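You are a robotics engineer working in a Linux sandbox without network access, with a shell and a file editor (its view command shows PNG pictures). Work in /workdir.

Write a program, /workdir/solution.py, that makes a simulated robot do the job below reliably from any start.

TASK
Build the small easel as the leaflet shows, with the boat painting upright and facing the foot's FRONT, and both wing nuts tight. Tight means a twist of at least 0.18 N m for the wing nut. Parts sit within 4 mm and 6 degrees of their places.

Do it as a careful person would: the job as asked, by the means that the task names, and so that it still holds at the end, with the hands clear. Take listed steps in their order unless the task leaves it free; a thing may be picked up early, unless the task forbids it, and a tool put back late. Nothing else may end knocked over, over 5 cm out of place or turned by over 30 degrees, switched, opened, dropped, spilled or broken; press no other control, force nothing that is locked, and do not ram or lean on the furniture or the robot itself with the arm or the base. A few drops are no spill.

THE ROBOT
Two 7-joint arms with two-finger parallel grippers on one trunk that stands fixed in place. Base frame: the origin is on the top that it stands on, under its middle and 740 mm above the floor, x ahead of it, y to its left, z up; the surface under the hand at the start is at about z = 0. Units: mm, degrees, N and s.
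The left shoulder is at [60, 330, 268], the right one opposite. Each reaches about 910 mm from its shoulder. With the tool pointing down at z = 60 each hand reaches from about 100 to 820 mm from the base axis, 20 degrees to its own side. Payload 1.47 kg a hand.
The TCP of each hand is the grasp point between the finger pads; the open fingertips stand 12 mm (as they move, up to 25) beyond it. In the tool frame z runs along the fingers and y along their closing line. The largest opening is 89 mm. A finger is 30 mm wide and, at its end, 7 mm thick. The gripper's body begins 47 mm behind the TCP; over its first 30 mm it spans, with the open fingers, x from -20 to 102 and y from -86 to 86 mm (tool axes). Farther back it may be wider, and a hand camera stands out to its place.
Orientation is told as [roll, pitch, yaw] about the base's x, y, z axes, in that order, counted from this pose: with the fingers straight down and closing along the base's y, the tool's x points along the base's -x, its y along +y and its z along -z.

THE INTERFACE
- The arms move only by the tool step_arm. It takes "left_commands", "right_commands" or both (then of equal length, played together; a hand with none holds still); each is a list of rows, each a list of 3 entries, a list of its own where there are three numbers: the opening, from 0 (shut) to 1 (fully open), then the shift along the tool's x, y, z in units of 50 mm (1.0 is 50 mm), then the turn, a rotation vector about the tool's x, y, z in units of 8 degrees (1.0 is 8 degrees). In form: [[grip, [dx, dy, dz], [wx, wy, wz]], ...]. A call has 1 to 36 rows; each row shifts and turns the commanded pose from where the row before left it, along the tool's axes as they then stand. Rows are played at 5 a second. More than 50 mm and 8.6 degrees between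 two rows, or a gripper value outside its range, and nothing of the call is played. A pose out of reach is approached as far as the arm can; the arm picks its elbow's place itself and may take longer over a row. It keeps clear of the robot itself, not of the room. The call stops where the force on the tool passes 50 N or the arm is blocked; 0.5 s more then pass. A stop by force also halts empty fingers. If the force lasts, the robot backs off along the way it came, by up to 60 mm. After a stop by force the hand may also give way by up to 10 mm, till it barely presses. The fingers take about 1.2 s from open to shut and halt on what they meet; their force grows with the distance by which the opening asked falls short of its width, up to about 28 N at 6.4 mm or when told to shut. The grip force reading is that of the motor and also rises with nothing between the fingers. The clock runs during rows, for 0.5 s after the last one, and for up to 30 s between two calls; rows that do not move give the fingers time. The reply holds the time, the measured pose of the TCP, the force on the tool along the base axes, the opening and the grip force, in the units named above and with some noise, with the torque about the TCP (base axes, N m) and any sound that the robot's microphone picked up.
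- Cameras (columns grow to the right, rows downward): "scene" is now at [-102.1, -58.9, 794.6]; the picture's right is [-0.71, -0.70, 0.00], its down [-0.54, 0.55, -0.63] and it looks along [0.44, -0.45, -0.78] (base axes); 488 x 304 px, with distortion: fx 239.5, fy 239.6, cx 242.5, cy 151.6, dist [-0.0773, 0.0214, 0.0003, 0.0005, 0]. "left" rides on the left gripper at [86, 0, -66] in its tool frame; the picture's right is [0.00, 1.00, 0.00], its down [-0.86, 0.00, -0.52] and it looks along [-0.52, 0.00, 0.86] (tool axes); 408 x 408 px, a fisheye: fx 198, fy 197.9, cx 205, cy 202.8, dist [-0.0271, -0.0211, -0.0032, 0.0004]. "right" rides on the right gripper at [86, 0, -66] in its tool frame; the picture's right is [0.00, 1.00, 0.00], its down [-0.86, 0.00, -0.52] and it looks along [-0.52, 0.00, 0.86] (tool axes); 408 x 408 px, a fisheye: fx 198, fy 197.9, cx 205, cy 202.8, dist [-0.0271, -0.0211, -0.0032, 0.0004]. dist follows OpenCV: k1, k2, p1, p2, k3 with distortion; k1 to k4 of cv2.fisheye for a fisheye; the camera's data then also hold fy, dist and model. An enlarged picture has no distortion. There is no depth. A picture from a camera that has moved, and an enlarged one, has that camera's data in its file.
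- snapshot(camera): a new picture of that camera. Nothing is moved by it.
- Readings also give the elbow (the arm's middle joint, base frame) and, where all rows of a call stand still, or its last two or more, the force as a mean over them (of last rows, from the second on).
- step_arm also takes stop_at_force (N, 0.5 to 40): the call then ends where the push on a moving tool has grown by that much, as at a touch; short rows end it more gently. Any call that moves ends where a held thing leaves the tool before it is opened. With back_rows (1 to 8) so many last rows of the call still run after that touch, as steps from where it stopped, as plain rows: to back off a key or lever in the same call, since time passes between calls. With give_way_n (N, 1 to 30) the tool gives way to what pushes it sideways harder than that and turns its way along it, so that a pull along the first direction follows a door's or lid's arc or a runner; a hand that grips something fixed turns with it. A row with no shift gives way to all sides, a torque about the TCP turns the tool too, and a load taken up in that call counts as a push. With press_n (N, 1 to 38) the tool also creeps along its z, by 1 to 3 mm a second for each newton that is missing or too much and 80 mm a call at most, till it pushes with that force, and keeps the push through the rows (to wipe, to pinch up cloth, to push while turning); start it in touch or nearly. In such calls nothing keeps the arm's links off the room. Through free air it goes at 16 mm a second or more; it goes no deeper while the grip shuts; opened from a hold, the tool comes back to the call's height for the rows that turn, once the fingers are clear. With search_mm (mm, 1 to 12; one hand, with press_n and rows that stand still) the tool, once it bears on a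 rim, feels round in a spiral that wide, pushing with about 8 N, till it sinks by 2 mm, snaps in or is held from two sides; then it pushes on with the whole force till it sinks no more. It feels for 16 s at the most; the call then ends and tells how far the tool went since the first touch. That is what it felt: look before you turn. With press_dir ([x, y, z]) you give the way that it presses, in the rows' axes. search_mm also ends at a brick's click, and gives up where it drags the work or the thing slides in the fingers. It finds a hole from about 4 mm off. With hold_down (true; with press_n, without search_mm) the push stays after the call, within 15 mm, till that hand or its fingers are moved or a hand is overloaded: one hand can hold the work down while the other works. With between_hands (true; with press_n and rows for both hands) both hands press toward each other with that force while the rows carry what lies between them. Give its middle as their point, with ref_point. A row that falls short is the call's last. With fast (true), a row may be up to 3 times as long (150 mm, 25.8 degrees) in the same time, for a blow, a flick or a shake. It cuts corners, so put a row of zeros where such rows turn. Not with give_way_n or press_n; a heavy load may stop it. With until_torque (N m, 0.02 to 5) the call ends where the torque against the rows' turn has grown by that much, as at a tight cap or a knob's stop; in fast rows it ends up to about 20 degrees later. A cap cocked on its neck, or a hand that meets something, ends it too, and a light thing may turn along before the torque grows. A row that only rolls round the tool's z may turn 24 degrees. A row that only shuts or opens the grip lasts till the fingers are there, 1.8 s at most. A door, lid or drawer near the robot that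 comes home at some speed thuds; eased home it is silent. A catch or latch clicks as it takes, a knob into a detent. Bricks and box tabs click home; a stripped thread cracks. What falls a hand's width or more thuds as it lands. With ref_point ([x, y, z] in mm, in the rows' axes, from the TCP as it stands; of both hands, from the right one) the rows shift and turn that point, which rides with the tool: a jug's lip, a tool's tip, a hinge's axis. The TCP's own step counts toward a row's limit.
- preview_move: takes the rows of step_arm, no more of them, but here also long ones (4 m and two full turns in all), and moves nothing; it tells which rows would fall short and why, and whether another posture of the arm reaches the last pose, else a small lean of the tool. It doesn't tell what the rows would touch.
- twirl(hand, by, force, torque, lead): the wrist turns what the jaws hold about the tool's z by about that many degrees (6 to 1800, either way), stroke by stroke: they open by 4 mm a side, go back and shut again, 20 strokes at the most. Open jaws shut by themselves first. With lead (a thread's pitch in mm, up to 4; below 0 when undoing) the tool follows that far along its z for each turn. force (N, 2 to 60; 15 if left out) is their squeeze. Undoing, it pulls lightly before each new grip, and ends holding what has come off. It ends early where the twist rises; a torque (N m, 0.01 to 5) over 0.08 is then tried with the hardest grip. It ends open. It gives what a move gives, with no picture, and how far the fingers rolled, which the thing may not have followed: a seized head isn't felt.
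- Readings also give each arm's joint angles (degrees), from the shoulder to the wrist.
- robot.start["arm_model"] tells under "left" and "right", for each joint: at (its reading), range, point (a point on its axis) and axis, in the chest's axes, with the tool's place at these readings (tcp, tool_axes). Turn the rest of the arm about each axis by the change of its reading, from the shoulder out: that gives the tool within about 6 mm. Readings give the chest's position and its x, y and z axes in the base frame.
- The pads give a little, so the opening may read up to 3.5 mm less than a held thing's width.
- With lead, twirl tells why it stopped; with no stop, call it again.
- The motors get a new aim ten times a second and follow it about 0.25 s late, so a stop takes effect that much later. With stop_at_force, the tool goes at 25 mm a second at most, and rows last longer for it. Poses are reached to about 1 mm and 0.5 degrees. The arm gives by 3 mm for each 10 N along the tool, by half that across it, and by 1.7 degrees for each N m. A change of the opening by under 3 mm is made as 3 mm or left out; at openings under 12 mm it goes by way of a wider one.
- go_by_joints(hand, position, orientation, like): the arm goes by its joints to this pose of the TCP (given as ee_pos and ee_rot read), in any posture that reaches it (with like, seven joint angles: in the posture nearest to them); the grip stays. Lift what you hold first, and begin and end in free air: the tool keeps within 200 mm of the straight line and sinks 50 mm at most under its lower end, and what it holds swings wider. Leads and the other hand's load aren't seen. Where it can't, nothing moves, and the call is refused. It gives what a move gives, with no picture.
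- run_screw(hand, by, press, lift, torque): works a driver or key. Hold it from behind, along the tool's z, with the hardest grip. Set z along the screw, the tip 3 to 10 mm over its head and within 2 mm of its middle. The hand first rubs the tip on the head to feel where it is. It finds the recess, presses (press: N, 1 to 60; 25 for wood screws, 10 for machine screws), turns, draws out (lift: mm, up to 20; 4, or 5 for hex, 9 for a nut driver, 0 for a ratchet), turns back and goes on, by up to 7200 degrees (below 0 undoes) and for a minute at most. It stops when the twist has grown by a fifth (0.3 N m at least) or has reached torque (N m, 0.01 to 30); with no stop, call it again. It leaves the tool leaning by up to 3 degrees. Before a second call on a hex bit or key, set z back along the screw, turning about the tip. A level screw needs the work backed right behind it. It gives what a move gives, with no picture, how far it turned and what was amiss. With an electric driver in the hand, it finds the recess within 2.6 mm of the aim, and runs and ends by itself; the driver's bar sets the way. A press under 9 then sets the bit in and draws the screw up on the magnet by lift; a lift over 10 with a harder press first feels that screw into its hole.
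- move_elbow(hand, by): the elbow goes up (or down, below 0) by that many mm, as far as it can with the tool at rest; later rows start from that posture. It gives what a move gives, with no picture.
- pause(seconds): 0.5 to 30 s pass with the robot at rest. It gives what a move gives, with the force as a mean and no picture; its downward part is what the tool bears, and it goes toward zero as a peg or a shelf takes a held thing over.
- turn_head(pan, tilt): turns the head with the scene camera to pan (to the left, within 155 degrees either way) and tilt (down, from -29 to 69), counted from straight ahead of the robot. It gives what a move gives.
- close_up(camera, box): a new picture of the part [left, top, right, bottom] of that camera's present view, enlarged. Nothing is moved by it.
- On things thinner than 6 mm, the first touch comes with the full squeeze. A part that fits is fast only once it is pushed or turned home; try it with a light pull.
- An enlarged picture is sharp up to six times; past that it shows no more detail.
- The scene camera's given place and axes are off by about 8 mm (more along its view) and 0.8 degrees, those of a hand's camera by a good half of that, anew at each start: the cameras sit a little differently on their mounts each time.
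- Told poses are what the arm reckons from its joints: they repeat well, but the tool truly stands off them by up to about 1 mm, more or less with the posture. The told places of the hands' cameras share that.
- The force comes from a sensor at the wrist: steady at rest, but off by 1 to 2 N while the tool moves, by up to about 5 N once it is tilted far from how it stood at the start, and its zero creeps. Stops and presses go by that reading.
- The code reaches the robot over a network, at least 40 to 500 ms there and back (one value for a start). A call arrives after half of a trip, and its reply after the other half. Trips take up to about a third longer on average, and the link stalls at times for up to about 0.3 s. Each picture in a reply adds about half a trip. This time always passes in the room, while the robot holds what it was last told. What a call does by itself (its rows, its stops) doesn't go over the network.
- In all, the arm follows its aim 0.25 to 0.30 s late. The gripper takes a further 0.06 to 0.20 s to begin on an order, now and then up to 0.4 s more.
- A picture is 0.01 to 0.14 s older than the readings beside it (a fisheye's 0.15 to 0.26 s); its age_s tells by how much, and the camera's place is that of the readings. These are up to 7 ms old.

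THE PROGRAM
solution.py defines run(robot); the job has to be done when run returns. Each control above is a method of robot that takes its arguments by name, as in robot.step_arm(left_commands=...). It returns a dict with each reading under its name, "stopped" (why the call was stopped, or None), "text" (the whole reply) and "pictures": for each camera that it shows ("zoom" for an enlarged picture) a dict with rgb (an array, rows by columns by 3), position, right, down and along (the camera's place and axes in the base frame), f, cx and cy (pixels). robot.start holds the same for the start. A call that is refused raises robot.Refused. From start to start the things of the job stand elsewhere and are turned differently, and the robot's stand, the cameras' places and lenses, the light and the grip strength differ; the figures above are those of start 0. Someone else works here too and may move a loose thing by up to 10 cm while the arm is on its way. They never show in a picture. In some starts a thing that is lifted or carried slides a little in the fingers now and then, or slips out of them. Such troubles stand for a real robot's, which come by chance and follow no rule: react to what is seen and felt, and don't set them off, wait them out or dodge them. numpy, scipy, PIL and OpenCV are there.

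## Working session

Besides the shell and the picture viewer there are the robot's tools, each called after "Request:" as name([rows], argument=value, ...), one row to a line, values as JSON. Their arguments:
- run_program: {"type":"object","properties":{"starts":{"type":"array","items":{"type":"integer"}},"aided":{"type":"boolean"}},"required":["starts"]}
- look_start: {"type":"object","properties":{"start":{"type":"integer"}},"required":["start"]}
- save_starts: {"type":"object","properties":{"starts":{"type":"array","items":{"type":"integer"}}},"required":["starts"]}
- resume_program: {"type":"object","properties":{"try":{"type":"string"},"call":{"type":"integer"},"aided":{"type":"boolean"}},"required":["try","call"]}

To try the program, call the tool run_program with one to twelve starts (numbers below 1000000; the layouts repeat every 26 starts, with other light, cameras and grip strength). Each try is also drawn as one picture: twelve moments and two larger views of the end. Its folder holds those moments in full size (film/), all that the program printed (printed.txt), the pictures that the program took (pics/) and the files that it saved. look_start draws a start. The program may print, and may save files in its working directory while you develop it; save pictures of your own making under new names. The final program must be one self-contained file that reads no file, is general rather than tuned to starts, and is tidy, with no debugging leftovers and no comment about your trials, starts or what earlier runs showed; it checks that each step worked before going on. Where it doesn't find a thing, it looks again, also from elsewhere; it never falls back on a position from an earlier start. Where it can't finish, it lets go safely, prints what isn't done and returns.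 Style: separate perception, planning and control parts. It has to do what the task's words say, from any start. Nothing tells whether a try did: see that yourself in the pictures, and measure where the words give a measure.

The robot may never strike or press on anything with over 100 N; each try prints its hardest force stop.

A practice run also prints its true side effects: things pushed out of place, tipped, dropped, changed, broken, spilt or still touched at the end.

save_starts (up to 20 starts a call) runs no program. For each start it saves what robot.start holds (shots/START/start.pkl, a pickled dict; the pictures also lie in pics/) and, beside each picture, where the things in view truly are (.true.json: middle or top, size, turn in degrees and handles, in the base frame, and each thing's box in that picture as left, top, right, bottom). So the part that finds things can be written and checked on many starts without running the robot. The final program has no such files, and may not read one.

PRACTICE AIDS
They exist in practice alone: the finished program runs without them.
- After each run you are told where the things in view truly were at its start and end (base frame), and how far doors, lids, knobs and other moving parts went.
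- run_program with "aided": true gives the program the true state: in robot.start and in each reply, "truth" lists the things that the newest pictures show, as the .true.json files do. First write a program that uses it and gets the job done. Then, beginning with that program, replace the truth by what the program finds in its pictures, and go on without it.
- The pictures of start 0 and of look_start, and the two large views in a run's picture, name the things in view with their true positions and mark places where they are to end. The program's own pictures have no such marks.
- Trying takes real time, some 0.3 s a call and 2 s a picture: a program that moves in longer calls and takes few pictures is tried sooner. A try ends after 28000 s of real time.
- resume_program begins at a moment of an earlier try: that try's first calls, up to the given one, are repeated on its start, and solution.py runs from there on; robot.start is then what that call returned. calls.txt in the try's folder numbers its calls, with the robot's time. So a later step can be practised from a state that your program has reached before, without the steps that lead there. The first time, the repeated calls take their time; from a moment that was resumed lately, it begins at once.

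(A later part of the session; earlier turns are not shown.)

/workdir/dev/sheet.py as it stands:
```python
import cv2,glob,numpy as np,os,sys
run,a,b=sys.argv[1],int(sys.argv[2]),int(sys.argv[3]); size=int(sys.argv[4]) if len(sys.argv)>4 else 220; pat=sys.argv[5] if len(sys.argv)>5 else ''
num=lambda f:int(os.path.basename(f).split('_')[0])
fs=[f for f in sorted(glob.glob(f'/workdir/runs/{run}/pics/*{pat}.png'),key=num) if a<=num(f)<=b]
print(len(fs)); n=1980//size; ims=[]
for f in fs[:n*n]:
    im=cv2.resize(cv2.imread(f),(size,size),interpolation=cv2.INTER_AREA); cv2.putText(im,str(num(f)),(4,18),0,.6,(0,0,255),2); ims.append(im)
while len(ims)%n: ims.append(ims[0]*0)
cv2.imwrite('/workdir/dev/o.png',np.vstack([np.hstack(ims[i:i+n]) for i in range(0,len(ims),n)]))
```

Request:
run_program(starts=[282,275])

```text
start 282: the program ran to its end; ended at 1350 s after 637 calls; force stops 0; side effects: none; picture: runs/080_start282/film.png
truly, at the start (base frame, mm): easel foot middle [615.0, -349.0, 22.0], turned 55.0 degrees; notched back rail middle [640.0, -43.0, 13.0], turned 136.0 degrees; easel upright middle [755.0, -400.0, 7.0], turned 134.0 degrees; dipper cup middle [302.0, -148.0, 16.0], turned 14.0 degrees; easel upright middle [806.0, -447.0, 7.0], turned 128.0 degrees; dipper cup middle [387.0, 64.0, 16.0], turned 94.0 degrees; easel ledge middle [820.0, -600.0, 11.0], turned 24.0 degrees; small boat painting middle [426.0, -244.0, 68.0], turned 133.0 degrees; canvas clamp middle [571.0, -158.0, 11.0], turned -131.0 degrees; head rail middle [313.0, -262.0, 6.0], turned -45.0 degrees; wing nut middle [495.0, 49.0, 11.0], turned -178.0 degrees; wing nut middle [448.0, -75.0, 11.0], turned -144.0 degrees; leaflet middle [422.0, -574.0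, 133.0], turned 132.0 degrees; canvas holder middle [426.0, -244.0, 15.0], turned 133.0 degrees
truly, at the end (base frame, mm): easel foot middle [615.0, -349.0, 22.0], turned 55.0 degrees; notched back rail middle [372.0, 77.0, 8.0], turned -94.0 degrees; easel upright middle [755.0, -400.0, 7.0], turned 134.0 degrees; dipper cup middle [302.0, -148.0, 16.0], turned 14.0 degrees; easel upright middle [806.0, -447.0, 7.0], turned 128.0 degrees; dipper cup middle [402.0, 64.0, 16.0], turned 104.0 degrees; easel ledge middle [275.0, 75.0, 11.0], turned -100.0 degrees; small boat painting middle [426.0, -244.0, 68.0], turned 133.0 degrees; canvas clamp middle [571.0, -158.0, 11.0], turned -131.0 degrees; head rail middle [313.0, -262.0, 6.0], turned -45.0 degrees; wing nut middle [495.0, 49.0, 11.0], turned -178.0 degrees; wing nut middle [448.0, -75.0, 11.0], turned -144.0 degrees; canvas holder middle [426.0, -244.0, 15.0], turned 133.0 degrees
[153] Setback: the arm was stopped on its way: stopped (right hand): the held thing left the tool; the commanded pose is now the measured one.
[256] Setback: the arm was stopped on its way: stopped (right hand): the held thing left the tool; the commanded pose is now the measured one.
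[302] Setback: the back rail is not between the fingers.
[348] Setback: the back rail is not between the fingers.
[396] Setback: the back rail is not between the fingers.
[441] Setback: the back rail is not between the fingers.
[487] Setback: the back rail is not between the fingers.
[536] Setback: the back rail is not between the fingers.
[585] Setback: the back rail is not between the fingers.
[634] Setback: the back rail is not between the fingers.
[637] Not done: the back rail is not fitted; the upright is not fitted; the upright is not fitted; the ledge is not fitted; the painting is not fitted; the canvas clamp is not fitted; the head rail is not fitted; the wing nut is not fitted; the wing nut is not fitted; the dipper cup is not fitted; the dipper cup is not fitted.

start 275: the program ran to its end; ended at 1664 s after 1001 calls; force stops 0; side effects: none; picture: runs/080_start275/film.png
truly, at the start (base frame, mm): easel foot middle [578.0, -311.0, 22.0], turned -133.0 degrees; notched back rail middle [402.0, -37.0, 13.0], turned -133.0 degrees; easel upright middle [717.0, -386.0, 7.0], turned 148.0 degrees; dipper cup middle [171.0, -78.0, 16.0], turned -174.0 degrees; easel upright middle [710.0, -537.0, 7.0], turned 135.0 degrees; dipper cup middle [286.0, -30.0, 16.0], turned -48.0 degrees; easel ledge middle [784.0, -634.0, 11.0], turned 47.0 degrees; small boat painting middle [340.0, -288.0, 68.0], turned 127.0 degrees; canvas clamp middle [481.0, -184.0, 11.0], turned -128.0 degrees; head rail middle [404.0, -142.0, 6.0], turned -139.0 degrees; wing nut middle [399.0, 63.0, 11.0], turned -143.0 degrees; wing nut middle [350.0, 32.0, 9.0], turned 103.0 degrees; leaflet middle [361.0, -608.0, 133.0], turned 133.0 degrees; canvas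 holder middle [340.0, -288.0, 15.0], turned 127.0 degrees
truly, at the end (base frame, mm): easel foot middle [579.0, -307.0, 22.0], turned -134.0 degrees; notched back rail middle [619.0, -345.0, 17.0], turned -134.0 degrees; easel upright middle [527.0, -354.0, 125.0], turned 45.0 degrees; dipper cup middle [485.0, -375.0, 58.0], turned 23.0 degrees; easel upright middle [624.0, -253.0, 125.0], turned -136.0 degrees; dipper cup middle [641.0, -210.0, 58.0], turned -55.0 degrees; easel ledge middle [566.0, -294.0, 55.0], turned -134.0 degrees; small boat painting middle [565.0, -291.0, 116.0], turned -134.0 degrees; canvas clamp middle [569.0, -297.0, 179.0], turned -134.0 degrees; head rail middle [575.0, -303.0, 227.0], turned -133.0 degrees; wing nut middle [624.0, -253.0, 243.0], turned -127.0 degrees; wing nut middle [527.0, -354.0, 243.0], turned 55.0 degrees; canvas holder middle [340.0, -288.0, 15.0], turned 127.0 degrees
[177] Setback: the wing nut has moved.
[782] Setback: the dipper cup is not where it was.
[1001] The easel is built, and both wing nuts are tight.
```

```bash
cd /workdir; cp /tmp/final_077.py solution.py; cut -c1-220 runs/080_start282/log.txt | sed -n 1,110p; python dev/sheet.py 080_start282 255 400 330
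```

```text
calib 7 [ 0.69 -0.22  5.06  0.08 -0.04 -0.09  0.01 -0.8  -4.83 -0.01 -0.03  0.06] [0.3 0.5 0.7 0.4 0.9 0.4 0.2] [np.float64(0.98), np.float64(0.95), np.float64(0.96), np.float64(0.93), np.float64(0.98), np.float64(0.96),
[108] move ledge False 5.34 [-12.  67. -35.  50.  65.  60. 103.]
[114] sight#1 ledge sup 0.81 n 887 [-0.03 -0.31 -0.28 -0.01  0.01 -0.01]
[120] sight#2 ledge sup 0.84 n 280 [-0.19 -0.06 -0.03 -0.    0.    0.06]
[122] closed 53.8 [ 0.5 -1.   0.2] [ 0.02  0.15  0.17 -0.16 -0.12  0.08]
    [(0.79, 0.411, [-0.7, -0.6, 0.6]), (0.98, 0.654, [-0.6, 1.0, 2.9]), (0.98, 0.692, [-0.6, 1.1, 3.0])]
[128] SLID#3 ledge sup 0.98 n 270 [-0.6  -0.33  0.95  0.04  2.94 -0.02]
[132] put [-0.03  0.13 -0.05  0.04 -0.06 -0.02] [-0.1 -0.3 -0.9]
[137] sight#4 ledge sup 0.88 n 797 [ 0.04  0.15 -0.33  0.    0.01 -0.16]
[137] plan back rail 0.0 1.19 30 [26. 43.  0. 79. -0. 58. 71.] [  1.  19.   0. 118.  -0.  43. 126.]
[143] sight#5 back rail sup 1.00 n 204 [ 0.32 -0.08 -0.23 -0.01 -0.01  0.02]
[149] sight#6 back rail sup 0.99 n 101 [-0.32  0.25 -0.03  0.02  0.02 -0.05]
[151] closed 16.0 [0.1 0.  0.4] [ 0.24 -0.36 -0.11  0.1  -0.09 -0.02]
Setback: the arm was stopped on its way: stopped (right hand): the held thing left the tool; the commanded pose is now the measured one.
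[153] SETBACK the arm was stopped on its way: stopped (right hand): the held thing left the tool; the commanded pose is now the measured one stopped (right hand): the held thing left the tool; the commanded pose is now t
       back rail sup 0.81 merit 0.554 low -0.4 [630. -59.   8.] [-0.    1.   -0.01]
       back rail sup 0.81 merit 0.554 low -0.4 [630. -59.   8.] [-0.    1.   -0.01]
       back rail sup 0.81 merit 0.555 low -0.5 [630. -59.   8.] [-0.    1.   -0.01]
       back rail sup 0.81 merit 0.554 low -0.5 [630. -59.   8.] [-0.    1.   -0.01]
       back rail sup 0.81 merit 0.554 low -0.5 [630. -59.   8.] [-0.    1.   -0.01]
[191] fallen back rail 0.65 3 (array([630., -59.,   8.]), array([-0.,  1., -0.]))
[191] move back rail False 4.45 [ 32.  33.   0.  98. -20.  44.  78.]
[197] sight#7 back rail sup 0.98 n 259 [ 0.25 -0.17 -0.16 -0.   -0.   -0.14]
[203] sight#8 back rail sup 0.98 n 129 [-0.17  0.02 -0.33 -0.   -0.    0.04]
[205] closed 26.1 [ 0.2 -0.7 -0.4] [-0.54  0.07 -0.07  0.13 -0.   -0.13]
    [(0.82, 0.526, [-0.2, 0.0, -0.2]), (1.0, 0.813, [0.3, 2.2, -3.3]), (0.99, 0.815, [0.7, 2.1, -3.6])]
[210] SLID#9 back rail sup 1.00 n 122 [ 0.29 -0.49  2.2  -0.03 -3.25  0.13]
[225] closed 16.0 [0.3 0.1 0.7] [-0.14  0.1  -0.37 -0.03  0.2   0.1 ]
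[235] put [-0.11  0.61  0.01  0.1  -0.1   0.13] [0.1 0.5 1.3]
[240] sight#10 back rail sup 1.00 n 203 [-0.6  -0.06 -0.09 -0.   -0.    0.29]
[240] plan back rail 0.0 0.26 38 [ 79.  11.   0. 129.  -0.  40. -21.] [  1.  19.   0. 119.  -0.  43. -54.]
[246] sight#11 back rail sup 1.00 n 204 [-0.02 -0.03 -0.16  0.01  0.    0.  ]
[252] sight#12 back rail sup 1.00 n 102 [ 0.29  0.14 -0.05 -0.04 -0.01  0.07]
[254] closed 16.0 [0.2 0.  0.2] [-0.49 -0.47 -0.21 -0.2   0.03  0.16]
Setback: the arm was stopped on its way: stopped (right hand): the held thing left the tool; the commanded pose is now the measured one.
[256] SETBACK the arm was stopped on its way: stopped (right hand): the held thing left the tool; the commanded pose is now the measured one stopped (right hand): the held thing left the tool; the commanded pose is now t
       back rail sup 0.93 merit 0.651 low -0.8 [327.  77.   7.] [0.   1.   0.02]
       back rail sup 0.92 merit 0.649 low -0.7 [327.  77.   7.] [0.   1.   0.02]
       back rail sup 0.94 merit 0.613 low -0.5 [327.  77.   8.] [0. 1. 0.]
       back rail sup 0.93 merit 0.650 low -0.8 [327.  77.   7.] [0.   1.   0.02]
       back rail sup 0.93 merit 0.650 low -0.8 [327.  77.   7.] [0.   1.   0.02]
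       back rail sup 0.93 merit 0.651 low -0.7 [327.  77.   7.] [0.   1.   0.01]
       back rail sup 0.62 merit 0.443 low -0.9 [328.  96.   7.] [-0.    1.    0.02]
[288] fallen back rail 0.71 3 (array([327.,  77.,   8.]), array([0., 1., 0.]))
[288] move back rail False 15.95 [ 51.  -2.   0. 151.  71.  18.  79.]
[294] sight#13 back rail sup 0.97 n 286 [ 0.04 -0.1  -0.39  0.   -0.   -0.03]
[300] sight#14 back rail sup 1.00 n 66 [-0.32  1.74 -0.1   0.02  0.02  0.15]
[302] closed 14.0 [0.2 0.4 1. ] [ 2.03  0.06 -0.68  0.25 -0.08  0.06]
Setback: the back rail is not between the fingers.
[302] SETBACK the back rail is not between the fingers None [320.9  -2.4  32.7] 14.0
       back rail sup 0.92 merit 0.580 low -0.5 [333.  77.   8.] [0.   1.   0.01]
       back rail sup 0.92 merit 0.579 low -0.5 [333.  77.   8.] [0.   1.   0.01]
       back rail sup 0.93 merit 0.577 low -0.4 [333.  77.   8.] [0.   1.   0.01]
       back rail sup 0.92 merit 0.571 low -0.5 [333.  77.   8.] [-0.    1.    0.02]
       back rail sup 0.92 merit 0.578 low -0.5 [333.  77.   8.] [0.   1.   0.01]
       back rail sup 0.92 merit 0.578 low -0.5 [333.  77.   8.] [0.   1.   0.01]
       back rail sup 0.92 merit 0.577 low -0.5 [333.  77.   8.] [0.   1.   0.01]
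       back rail sup 0.92 merit 0.577 low -0.5 [333.  77.   8.] [0.   1.   0.01]
[334] fallen back rail 0.68 3 (array([333.,  77.,   8.]), array([0., 1., 0.]))
[334] move back rail False 14.29 [ 50.  -1.   0. 150.  70.  18.  79.]
[340] sight#15 back rail sup 0.97 n 287 [-0.3   0.16 -0.44  0.01 -0.   -0.05]
[346] sight#16 back rail sup 1.00 n 69 [ 0.25  1.94  0.06  0.06  0.02 -0.01]
[348] closed 14.0 [0.3 0.1 0.9] [ 1.37  0.34 -0.83  0.02  0.26 -0.01]
Setback: the back rail is not between the fingers.
[348] SETBACK the back rail is not between the fingers None [326.7  -1.9  33.2] 14.0
       back rail sup 0.94 merit 0.582 low -0.6 [338.  77.   8.] [0.   1.   0.01]
       back rail sup 0.93 merit 0.581 low -0.6 [338.  77.   8.] [0.   1.   0.02]
       back rail sup 0.82 merit 0.571 low -0.4 [339.  77.   8.] [ 0.    1.   -0.03]
       back rail sup 0.91 merit 0.582 low -0.7 [338.  77.   8.] [0.   1.   0.02]
       back rail sup 0.91 merit 0.583 low -0.7 [338.  77.   8.] [0.   1.   0.02]
       back rail sup 0.93 merit 0.579 low -0.5 [339.  77.   8.] [0.   1.   0.01]
[382] fallen back rail 0.68 3 (array([338.,  77.,   8.]), array([0., 1., 0.]))
[382] move back rail False 15.11 [ 49.  -1.   0. 149.  70.  18.  79.]
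[388] sight#17 back rail sup 0.97 n 286 [-0.23 -0.26 -0.41  0.   -0.   -0.03]
[394] sight#18 back rail sup 1.00 n 70 [ 0.05  2.02 -0.07  0.05  0.01  0.02]
[396] closed 14.0 [0.3 0.3 1. ] [ 1.53  0.31 -1.36  0.13  0.26  0.01]
Setback: the back rail is not between the fingers.
[396] SETBACK the back rail is not between the fingers None [332.   -2.7  33.5] 14.0
       back rail sup 0.89 merit 0.621 low -0.4 [344.  77.   8.] [0.   1.   0.01]
       back rail sup 0.85 merit 0.614 low -0.3 [344.  77.   8.] [0. 1. 0.]
       back rail sup 0.90 merit 0.625 low -0.5 [344.  77.   8.] [0.   1.   0.01]
       back rail sup 0.89 merit 0.623 low -0.5 [344.  77.   8.] [0.   1.   0.01]
[427] fallen back rail 0.7 3 (array([344.,  77.,   8.]), array([0., 1., 0.]))
[427] move back rail False 15.45 [ 49.  -0.   0. 149.  69.  19.  78.]
[433] sight#19 back rail sup 0.95 n 283 [ 0.    0.11 -0.39  0.01 -0.   -0.04]
[439] sight#20 back rail sup 1.00 n 67 [-0.1   1.71  0.09  0.05  0.01  0.08]
[441] closed 14.0 [0.2 0.3 1.1] [ 2.05  0.65 -0.77  0.02 -0.15  0.18]
Setback: the back rail is not between the fingers.
[441] SETBACK the back rail is not between the fingers None [337.3  -3.1  32.9] 14.0
       back rail sup 0.95 merit 0.592 low -0.6 [349.  77.   8.] [0.   1.   0.02]
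       back rail sup 0.95 merit 0.590 low -0.6 [349.  77.   8.] [0.   1.   0.02]
       back rail sup 0.88 merit 0.577 low -0.3 [349.  77.   8.] [0. 1. 0.]
       back rail sup 0.95 merit 0.587 low -0.5 [349.  77.   8.] [0.   1.   0.01]
       back rail sup 0.95 merit 0.587 low -0.5 [349.  77.   8.] [0.   1.   0.01]
       back rail sup 0.94 merit 0.584 low -0.5 [349.  77.   8.] [0.   1.   0.01]
[473] fallen back rail 0.69 3 (array([349.,  77.,   8.]), array([0., 1., 0.]))
[473] move back rail False 15.82 [ 48.   0.   0. 148.  69.  19.  78.]
[479] sight#21 back rail sup 0.98 n 286 [ 0.07  0.03 -0.41  0.01 -0.    0.  ]
[485] sight#22 back rail sup 1.00 n 69 [-0.15  1.64 -0.09  0.04  0.02  0.08]
[487] closed 14.0 [0.3 0.3 1.1] [ 1.58  0.03 -1.17 -0.11  0.05 -0.05]
Setback: the back rail is not between the fingers.
[487] SETBACK the back rail is not between the fingers None [343.1  -3.   33.3] 14.0
       back rail sup 0.94 merit 0.590 low -0.8 [355.  77.   8.] [0.   1.   0.02]
       back rail sup 0.85 merit 0.580 low -0.4 [355.  77.   8.] [0. 1. 0.]
       back rail sup 0.65 merit 0.408 low -0.8 [354.  65.   7.] [0.   1.   0.02]
       back rail sup 0.95 merit 0.590 low -0.8 [355.  77.   7.] [0.   1.   0.02]
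       back rail sup 0.94 merit 0.589 low -0.8 [355.  77.   7.] [0.   1.   0.02]
       back rail sup 0.95 merit 0.591 low -0.8 [355.  77.   7.] [0.   1.   0.02]
[522] fallen back rail 0.69 3 (array([355.,  77.,   8.]), array([0., 1., 0.]))
[522] move back rail False 16.13 [ 47.   1.   0. 147.  68.  20.  78.]
27
```

View /workdir/dev/o.png

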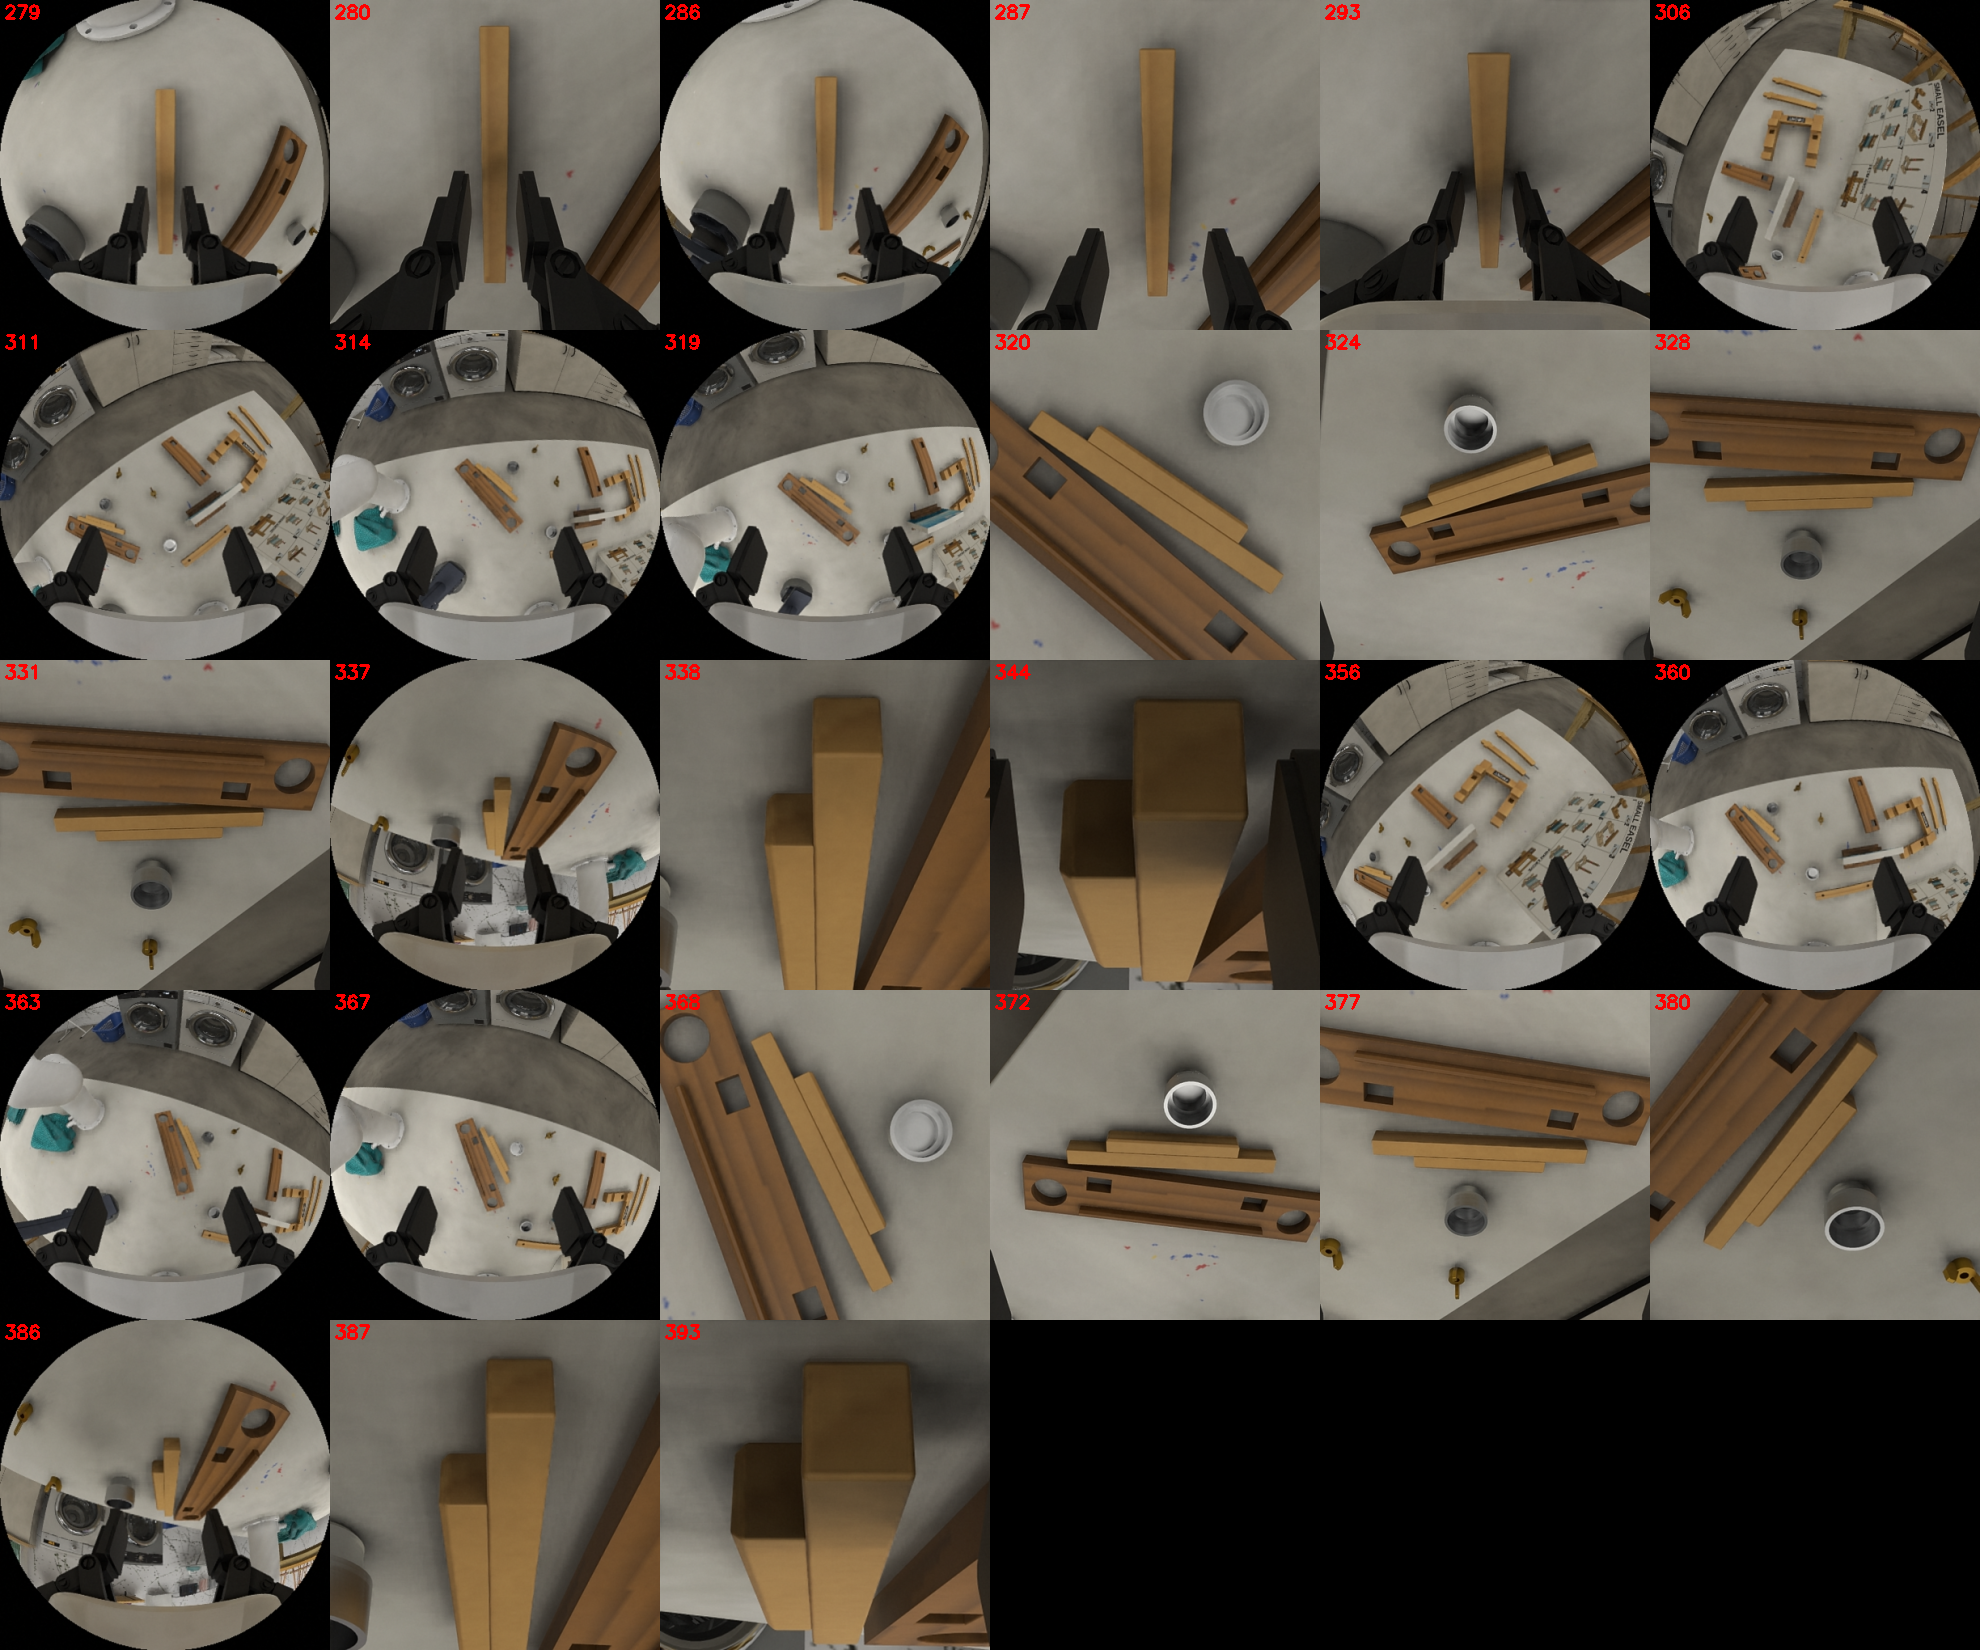

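```bash
cd /workdir/dev; sed -n 1,19p src/c_catalogue.py; sed -n 46,175p src/c_catalogue.py; sed -n 238,295p src/c_catalogue.py; sed -n 335,475p src/g_planning.py
```

```text
# ======================================================================================
# The catalogue. A part's frame is that of the built easel: x right, y back, z up.
# ======================================================================================

CAMERA = pose((86, 0, -66), np.c_[Y, unit([-0.8565, 0, -0.5162]), unit([-0.5162, 0, 0.8565])])
WIDEST = 88.8


def fingertip_depth(opening):
    """How far the fingertips stand beyond the TCP; they swing on links 55 mm long."""
    return np.sqrt(55 ** 2 - (opening / 2 - 8.9) ** 2) - 30


@functools.lru_cache(maxsize=None)
def hand_shape(opening):
    tip, pad = fingertip_depth(opening), opening / 2
    hand = Shape()
def pinches(points, across, width, leans, depths, cost=0.0, asides=(0,)):
    """Grasps that close along `across` on each point, the better ones first in each list.

    The tool points down, but for its lean about the closing line, which raises the camera.
    The fingertips end a depth beyond the point, and their middle lies aside of it.
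    """
    grasps = []
    for (a, point), (b, lean), (c, depth), (d, aside), side in itertools.product(
            *map(enumerate, (points, leans, depths, asides)), (1, -1)):
        closing = side * unit(across)
        down = -Z if abs(closing[2]) < 0.5 else Y
        tool = pose(point, np.c_[np.cross(closing, down), closing, down]) @ turn(Y, lean)
        grasps.append(Grasp(tool @ shift(x=aside, z=depth - fingertip_depth(width)), width, cost + a + b + c + d))
    return grasps


def by_a_corner(x, y, z, width, lean, corner, cost):
    """Grasps that close along x and lean toward y or -y.

    The fingertips' lower corner (1) or upper corner (-1) lies at the point.
    """
    return [grasp for side, sense in itertools.product((1, -1), (1, -1))
            for grasp in pinches([(x, side * y, z)], X, width, [sense * lean], [0], cost, [16 * sense * corner])
            if grasp.tool[1, 2] * side > 0]


def along_x(offsets, y, z):
    return [(x, y, z) for x in offsets]


@dataclass(eq=False)
class Kind:
    """A kind of thing."""

    name: str
    shape: Shape
    rests: list = field(default_factory=lambda: [np.eye(4)])    # turns in which it can lie, the usual one first
    twins: list = field(default_factory=lambda: [np.eye(4)])    # turns that leave it the same
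    places: list = field(default_factory=list)                  # its poses in the foot's frame
    grasps: list = field(default_factory=list)                  # for building it in
    carries: list = field(default_factory=list)                 # further grasps, for moving it on the table
    pulls: list = field(default_factory=list)                   # grasps and hooks for pulling it over the table
    rolled: list = field(default_factory=list)                  # grasps across a long part that lies the wrong way up
    ends: list = field(default_factory=list)                    # grasps on its ends, for the hand that rolls it over
    flips: list = field(default_factory=list)                   # turns that leave all but its ribs the same
    travel: float = 0.0                                         # how far above its place it is free of the easel
    stand_off: float = 0.0                                      # how far in front of that it waits
    play: tuple = (0.6, 0.6)                                    # how widely to feel for its place, along tool x and y

    @property
    def least_support(self):
        """How much of its outline must show; more of a thing of wood than of a pale or shiny one."""
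        return 0.7 if self in WOODEN else 0.55

    def waiting(self, target):
        """The pose in which it waits before it is lowered to the target."""
        return shift(z=self.travel + 22) @ target @ shift(y=-self.stand_off)

    def resting(self, x, y, yaw, rest=0):
        """The pose in which it lies on the table with its middle over (x, y)."""
        turned = turn(Z, yaw) @ self.rests[rest] @ pose(-self.shape.middle)
        return shift(x, y, -self.lowest(turned)) @ turned

    def likeness(self, rest):
        """In how many turns about the vertical it is the same, in this rest."""
        up = self.rests[rest][2, :3]
        return sum(np.allclose(up @ twin[:3, :3], up) for twin in self.twins)

    def next_rest(self, T):
        """For a small part that is righted step by step, the rest that comes after this pose."""
        nearer = [rest for rest, turned in enumerate(self.rests) if turned[2, 2] > T[2, 2] + 0.3]
        return min(nearer, key=lambda rest: round(self.rests[rest][2, 2], 1), default=0)

    def either_way(self, T):
        """This pose, and those that would look all but the same."""
        return [T] + [T @ flip for flip in self.flips]

    def lowest(self, T):
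        return apply(T, self.shape.corners)[:, 2].min()

    def level(self, T):
        """The pose in which it lies flat, if this one is all but that; else this one."""
        up = max(((rest @ twin)[2, :3] for rest in self.rests for twin in self.twins), key=lambda axis: axis @ T[2, :3])
        middle, axis = pose(apply(T, self.shape.middle)), np.cross(T[:3, :3] @ up, Z)
        flat = middle @ turn(unit(axis), np.degrees(np.arcsin(min(np.linalg.norm(axis), 1)))) @ inverse(middle) @ T
        return flat if np.abs(apply(flat - T, self.shape.corners)).max() < 3 else T


HALF_TURN = [np.eye(4), turn(Z, 180)]
ON_FACE, ON_BACK, UPSIDE_DOWN = turn(X, 90), turn(X, -90), turn(X, 180)
SPAN, UPRIGHT_Y = 70, -5
IN_HOLDER = 8               # how high the painting stands in its holder
PITCH, THREAD = 1.0, 5.0    # how far a wing nut sinks in a turn, and in all
LEANS = (0, 15, -15, 30, -30)


def rollable(kind):
    """Give a long part, which lies along x in all its rests, the grasps for rolling it over."""
    size = np.ptp(kind.shape.corners, axis=0)
    for rest in range(1, len(kind.rests)):
        lying = kind.resting(0, 0, 0, rest)
        width = np.ptp(apply(lying, kind.shape.corners)[:, 1])
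        across = pinches(along_x((0, 25, -25), 0, 0), Y, width, LEANS, (-2.5, -7, -11))
        across += pinches(along_x(np.array([0.35, -0.35]) * size.max(), 0, 0), Y, width, (30, -30), (-4, -9, -14), 9)
        kind.rolled += [replace(grasp, tool=twin @ inverse(lying) @ grasp.tool)
                        for grasp in across for twin in kind.twins]
    for inward in np.outer((1, -1), np.eye(3)[size.argmax()]):
        tips = pose(kind.shape.middle - inward * (size.max() / 2 - 40), np.c_[np.cross(Y, inward), Y, inward])
        kind.ends.append(Grasp(tips @ shift(z=-fingertip_depth(size[1])), size[1], 0))
    return kind


def make_foot():
    shape = Shape().add_blocks(
        both_sides(box(54, 86, -85, 85, 0, 28), box(54, 86, -45, -21, 28, 44)) + [box(-54, 54, -70.5, -45, 7, 28)],
        both_sides(box(61.8, 78.2, -12.2, 2.2, 6, 28), box(54, 86, 46.5, 63.5, 15.5, 28)))
    shape.add_print(np.array([[-30, -67, 28], [30, -67, 28], [30, -49, 28], [-30, -49, 28]]), Z)
    by_an_end = [grasp for x, lean in itertools.product((-SPAN, SPAN), (5, 20, 35))
                 for grasp in by_a_corner(x, -73.5, 4 + 32 * np.sin(np.radians(lean)), 32, lean, -1, lean / 20)]
    return Kind('foot', shape, pulls=by_an_end)


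def make_rail():
    shape = Shape().add_blocks([box(-86, 86, -8, 8, 12, 26), box(-53.5, 53.5, -8, 8, 0, 12)])
    return Kind('back rail', shape, [np.eye(4), ON_FACE, UPSIDE_DOWN], HALF_TURN, [shift(0, 55, 3.5)],
                pinches(along_x((0, 20, -20), 0, 14), Y, 16, LEANS, (10, 5, 0)),
                pinches(along_x((45, -45, 70, -70), 0, 18), Y, 16, LEANS, (8,), 4), travel=28, play=(0.3, 0.45))


def make_upright():
                pinches(along_x((45, -45, 75, -75), 0, 6), Y, 24, LEANS, (4.5, 0), 4), travel=24)


def make_nut():
    shape = Shape(1.2).add_cylinder(8.5, 0, 10).add_circle(3.1, 10, 1, -1).add_circle(3.1, 0, -1, -1)
    wing = [(6.5, 10.2), (8, 3), (12, 3.1), (18.9, 13.3), (18.3, 21), (12.2, 21)]
    for side in (1, -1):
        shape.add_hull([(side * x, y, z) for x, z in wing for y in (-2, 2)])
    rests = [np.eye(4), ON_FACE, ON_FACE @ turn(Z, 20.5), ON_FACE @ turn(Z, -20.5), turn(X, 120.6), UPSIDE_DOWN]
    nut = Kind('wing nut', shape, rests, HALF_TURN, [shift(x, UPRIGHT_Y, 238.5) for x in (-SPAN, SPAN)],
               pinches([(0, 0, 11.7)], Y, 4, (0,), (0,)), travel=6)
    for lying in (nut.resting(0, 0, 0, rest) for rest in range(1, len(rests))):
        asides = (0,) if lying[2, 2] > -0.4 else (10, -10)
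        by_the_tips = pinches([(0, apply(lying, 17 * Z)[1], 1)], X, 37.3, (0,), (0,), asides=asides)
        nut.carries += [replace(grasp, tool=twin @ inverse(lying) @ grasp.tool)
                        for grasp in by_the_tips for twin in HALF_TURN]
    return nut


def make_cup():
    shape = Shape(warm=False).add_cylinder(18.5, 14, 32).add_circle(16, 32, 1, -1)
    shape.add_cylinder(15, 1.3, 14, rims=()).add_cylinder(13.8, 0, 1.3, rims=(-1,))
    rounds = [turn(Z, angle) for angle in range(0, 360, 20)]

    def all_round(z, leans, depths):
        return sum((pinches([(0, 0, z)], apply(T, Y), 37, leans, depths) for T in rounds[:9]), [])

    return Kind('dipper cup', shape, [shift(), ON_FACE, UPSIDE_DOWN], rounds, [shift(x, -21, 42) for x in (-113, 113)],
                all_round(24, (-30, -40, -20, 30, 40, 55), (2, -2)),
                all_round(24, (0,), (10,)) + all_round(17.5, (135, -135), (2,)), travel=14)


def holder_shape(loaded):
    cheeks = [box(-60, 60, 9.5, 20, 7, 29), box(-60, 60, -20, -9.5, 7, 29)]
    shape = Shape().add_blocks([box(-60, 60, -30, 30, 0, 7)] + cheeks)
    shape.warm = False
    return shape.add_blocks([box(-80, 80, -8, 8, IN_HOLDER, IN_HOLDER + 120)]) if loaded else shape


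BOARD = shift(0, -96.5, 2) @ turn(X, -30)
LEAFLET_LINES = {286: [(-197, -11)], 250: [], 213: [(-195, -115), (-93, -12), (33, 67), (128, 176)], 178: [],
                 125: [(-169, -133), (-69, -31), (33, 67), (133, 167)], 93: [], 36: [(-171, -132), (-52, 0), (70, 180)]}


def make_leaflet():
    shape = Shape(warm=False).add_solid(box_corners(box(-210, 210, 0, 110, 0, 160)), BOARD)
    shape.add_solid(box_corners(box(-210, 210, 0, 45, 160, 305)), BOARD)
    return Kind('leaflet', shape.add_solid(box_corners(box(-210, 210, 0, 97, 0, 100))))


RAIL, UPRIGHT, LEDGE = rollable(make_rail()), rollable(make_upright()), rollable(make_ledge())
CLAMP, HEAD_RAIL = rollable(make_clamp()), rollable(make_head_rail())
FOOT, PAINTING, NUT, CUP, LEAFLET = make_foot(), make_painting(), make_nut(), make_cup(), make_leaflet()
HOLDER, LOADED_HOLDER = Kind('holder', holder_shape(False), twins=HALF_TURN), holder_shape(True)
LEAFLET_STEPS = [RAIL, UPRIGHT, UPRIGHT, LEDGE, PAINTING, CLAMP, HEAD_RAIL, NUT, NUT, CUP, CUP]
INVENTORY = [LEAFLET, FOOT, HOLDER] + LEAFLET_STEPS
WOODEN = (FOOT, LEDGE, CLAMP, UPRIGHT, HEAD_RAIL, RAIL)
ROUGH = 10.0    # the doubt, in mm, about a thing that has only been glimpsed
    def headroom(self, thing):
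        """How far the thing can be lifted straight up."""
        rises = np.arange(0, LIFT + 10, 5)
        room = thing.kind.shape.boxes.at([raised(thing.pose, rise) for rise in rises]).gaps(self.things([thing])[1:])
        room = room.reshape(len(rises), -1).min(1)
        blocked = room < min(room[0], 0) - 1
        return rises[blocked.argmax()] - 10 if blocked.any() else LIFT

    def picks(self, thing, grasps, obstacles):
        """The grasps by which the thing can be taken, the better ones first, each with what `picking` tells."""
        for grasp in sorted(grasps, key=lambda grasp: grasp.cost):
            tool = thing.pose @ grasp.tool
            pick = self._once(self.picking, tool, obstacles, grasp.width)
            if pick:
                yield grasp, pick[0], pick[1], pick[2] + self.wariness(tool)

    def placings(self, kind, grasp, targets, obstacles):
        """The targets at which a thing can be let go from this grasp, each with what `placing` tells."""
        for target in targets:
            tool = letting_go(kind, grasp, target)
            place = self._once(self.placing, tool, obstacles, grasp.width, kind, target)
            if place:
                yield target, place[0], place[1] + self.wariness(tool)

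    def transfer(self, thing, targets, grasps):
        """The best way to bring the thing to one of the target poses, or None."""
        obstacles, headroom = self.obstacles([thing]), self.headroom(thing)
        best = None
        for grasp, opening, hover, taking in self.picks(thing, grasps, obstacles) if headroom > 0 else ():
            if best and grasp.cost >= best.cost - 0.3:
                break
            if not best or grasp.cost + taking < best.cost:
                for target, entry, leaving in self.placings(thing.kind, grasp, targets, obstacles):
                    cost = grasp.cost + taking + leaving + np.abs(hover - entry).max() / 300
                    if not best or cost < best.cost:
                        best = Transfer(thing, target, grasp, opening, hover, entry, cost)
        return best and replace(best, cost=best.cost + self.AWKWARD * (headroom < LIFT))

    def targets(self, kind):
        turns = [turn(Z, angle) for angle in range(0, 360, 20)] if kind is NUT else kind.twins
        return [self.scene.foot.pose @ place @ T for place in self.scene.free_places(kind) for T in turns]

    def fitting(self, thing):
        """The best way to build the thing in from where it lies, or None."""
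        return self.transfer(thing, self.targets(thing.kind), thing.kind.grasps)

    def passable(self, transfer):
        """Whether there is a way for the arm between the transfer's ends, with the thing in hand."""
        thing, grasp = transfer.thing, transfer.grasp
        bulk = hand_boxes(grasp.width) + thing.kind.shape.boxes.at(inverse(grasp.tool))
        return self.way(transfer.hover, transfer.entry, bulk, self.obstacles([thing])) is not None

    def next_fitting(self, kind):
        """The best way to build in any loose part of this kind, or None."""
        for _ in range(6):
            transfers = filter(None, map(self.fitting, self.scene.loose(kind)))
            best = min(transfers, key=lambda transfer: transfer.cost, default=None)
            if best is None or self.passable(best):
                return best
            self.shunned.append((best.target @ best.grasp.tool, 3))
        return None

    def rehearse(self):
        """Go through the remaining steps in thought; returns an outlook for each part, in their order."""
        outlooks = {}
        scene = self.scene.copy()
        for kind in itertools.takewhile(lambda kind: scene.loose(kind), scene.steps_left()):
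            planner = self.among(scene)
            transfer = planner.next_fitting(kind)
            nearest = min(scene.loose(kind), key=lambda thing: np.linalg.norm(thing.middle - self.chain.shoulder))
            double = transfer.thing if transfer else nearest
            outlooks[self.scene[scene.index(double)]] = Outlook(planner, double, transfer.cost if transfer else np.inf)
            place = nearest_place(scene, kind, transfer.target if transfer else double.pose)
            built = Thing(kind, scene.foot.pose @ place, 0.5, place)
            scene = Scene(built if thing is double else replace(thing) for thing in scene)
        return outlooks

    def free_spots(self, thing, reserved, rest):
        """Poses in which the thing would lie clear of the others and of the finished easel, the handiest first."""
        kind, shoulder = thing.kind, self.chain.shoulder
        grid = np.array(list(itertools.product(np.arange(100, 800, 25.0), np.arange(-900, 400, 25.0))))
        reach = np.linalg.norm(grid - shoulder[:2], axis=1)
        lying = np.array([kind.resting(0, 0, yaw, rest) for yaw in range(0, 360 // kind.likeness(rest), 20)])
        spots = np.array([shift(*place) @ lying for place in grid[(reach > 240) & (reach < 700)]]).reshape(-1, 4, 4)
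        bounds = np.c_[kind.shape.corners.min(0), kind.shape.corners.max(0)]
        corners = box_corners(bounds) @ spots[:, :3, :3].transpose(0, 2, 1) + spots[:, None, :3, 3]
        spots = spots[self.beyond(corners).max(1) < 0]
        easel = sum((part.shape.boxes.at(self.scene.foot.pose @ part.places, 15) for part in (LEDGE, UPRIGHT)),
                    self.trunk)
        room = Boxes.of([bounds]).at(spots).gaps(self.obstacles([thing])[1:] + easel + reserved, 50)
        middles = spots[:, :3, :3] @ kind.shape.middle + spots[:, :3, 3]
        effort = (np.linalg.norm(middles - thing.middle, axis=1) / 4 - 3 * room
                  + np.abs(np.linalg.norm(middles - shoulder, axis=1) - 540) / 3)
        order = np.argsort(effort)
        spots = spots[order[room[order] > 12]]
        return [*spots[:12], *spots[12::max(len(spots) // 60, 1)]]

    def carrying(self, thing, outlook, cost, reserved=Boxes.of([])):
        """A way to carry the thing to where building it in costs less than `cost`, or None.

        A cup or a wing nut that lies upside down can only be turned a part of the way at first.
        """
        kind, later = thing.kind, outlook.planner
        picks = self.picks(thing, kind.grasps + kind.carries, self.obstacles([thing]))
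        grasps = [pick[0] for pick in itertools.islice(picks, 30)]
        targets, obstacles = later.targets(kind), later.obstacles([outlook.double])
        if not any(grasp.cost + effort < cost for grasp in kind.grasps
                   for _, _, effort in later.placings(kind, grasp, targets, obstacles)):
            return None
        rest = kind.next_rest(thing.pose) if kind in (NUT, CUP) else 0
        best, least = None, np.inf
        for spot in self.free_spots(thing, reserved, rest) if grasps else ():
            onward = 0 if rest else outlook.cost_from(spot)
            if onward >= min(cost, least):
                continue
            transfer = self.transfer(thing, [spot @ twin for twin in kind.twins], grasps)
            if transfer and onward + transfer.cost / 2 < least and self.passable(transfer):
                best, least = transfer, onward + transfer.cost / 2 - 0.7
                if least < 2.3:
                    break
        return best

    def laying_down(self, thing, grasp):
        """The posture over a free spot for the thing in hand, and its pose there; or None."""
        spots = [spot @ twin for spot in self.free_spots(thing, Boxes.of([]), 0) for twin in thing.kind.twins]
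        ways = itertools.islice(self.placings(thing.kind, grasp, spots, self.obstacles([thing])), 10)
        return next(((entry, target) for target, entry, _ in sorted(ways, key=lambda way: way[2])), None)

    def beside_left_hand(self):
        """A planner that keeps clear of the left hand in all its rolls."""
        planner = self.among(self.scene)
        planner.fog, planner.shunned = hand_boxes(70).at(CLUTCHES), self.shunned
        return planner

    def handing_over(self, thing):
        """How to bring a long part that lies the wrong way up to where the left hand can take its end; or None."""
        poses = [clutch @ inverse(end.tool) for clutch in CLUTCHES for end in thing.kind.ends]
        targets = [T for T in poses if T[2, :3] @ thing.pose[2, :3] > 0.7]
        return self.beside_left_hand().transfer(thing, targets, thing.kind.rolled) if targets else None

    def taking_back(self, thing, tool):
```

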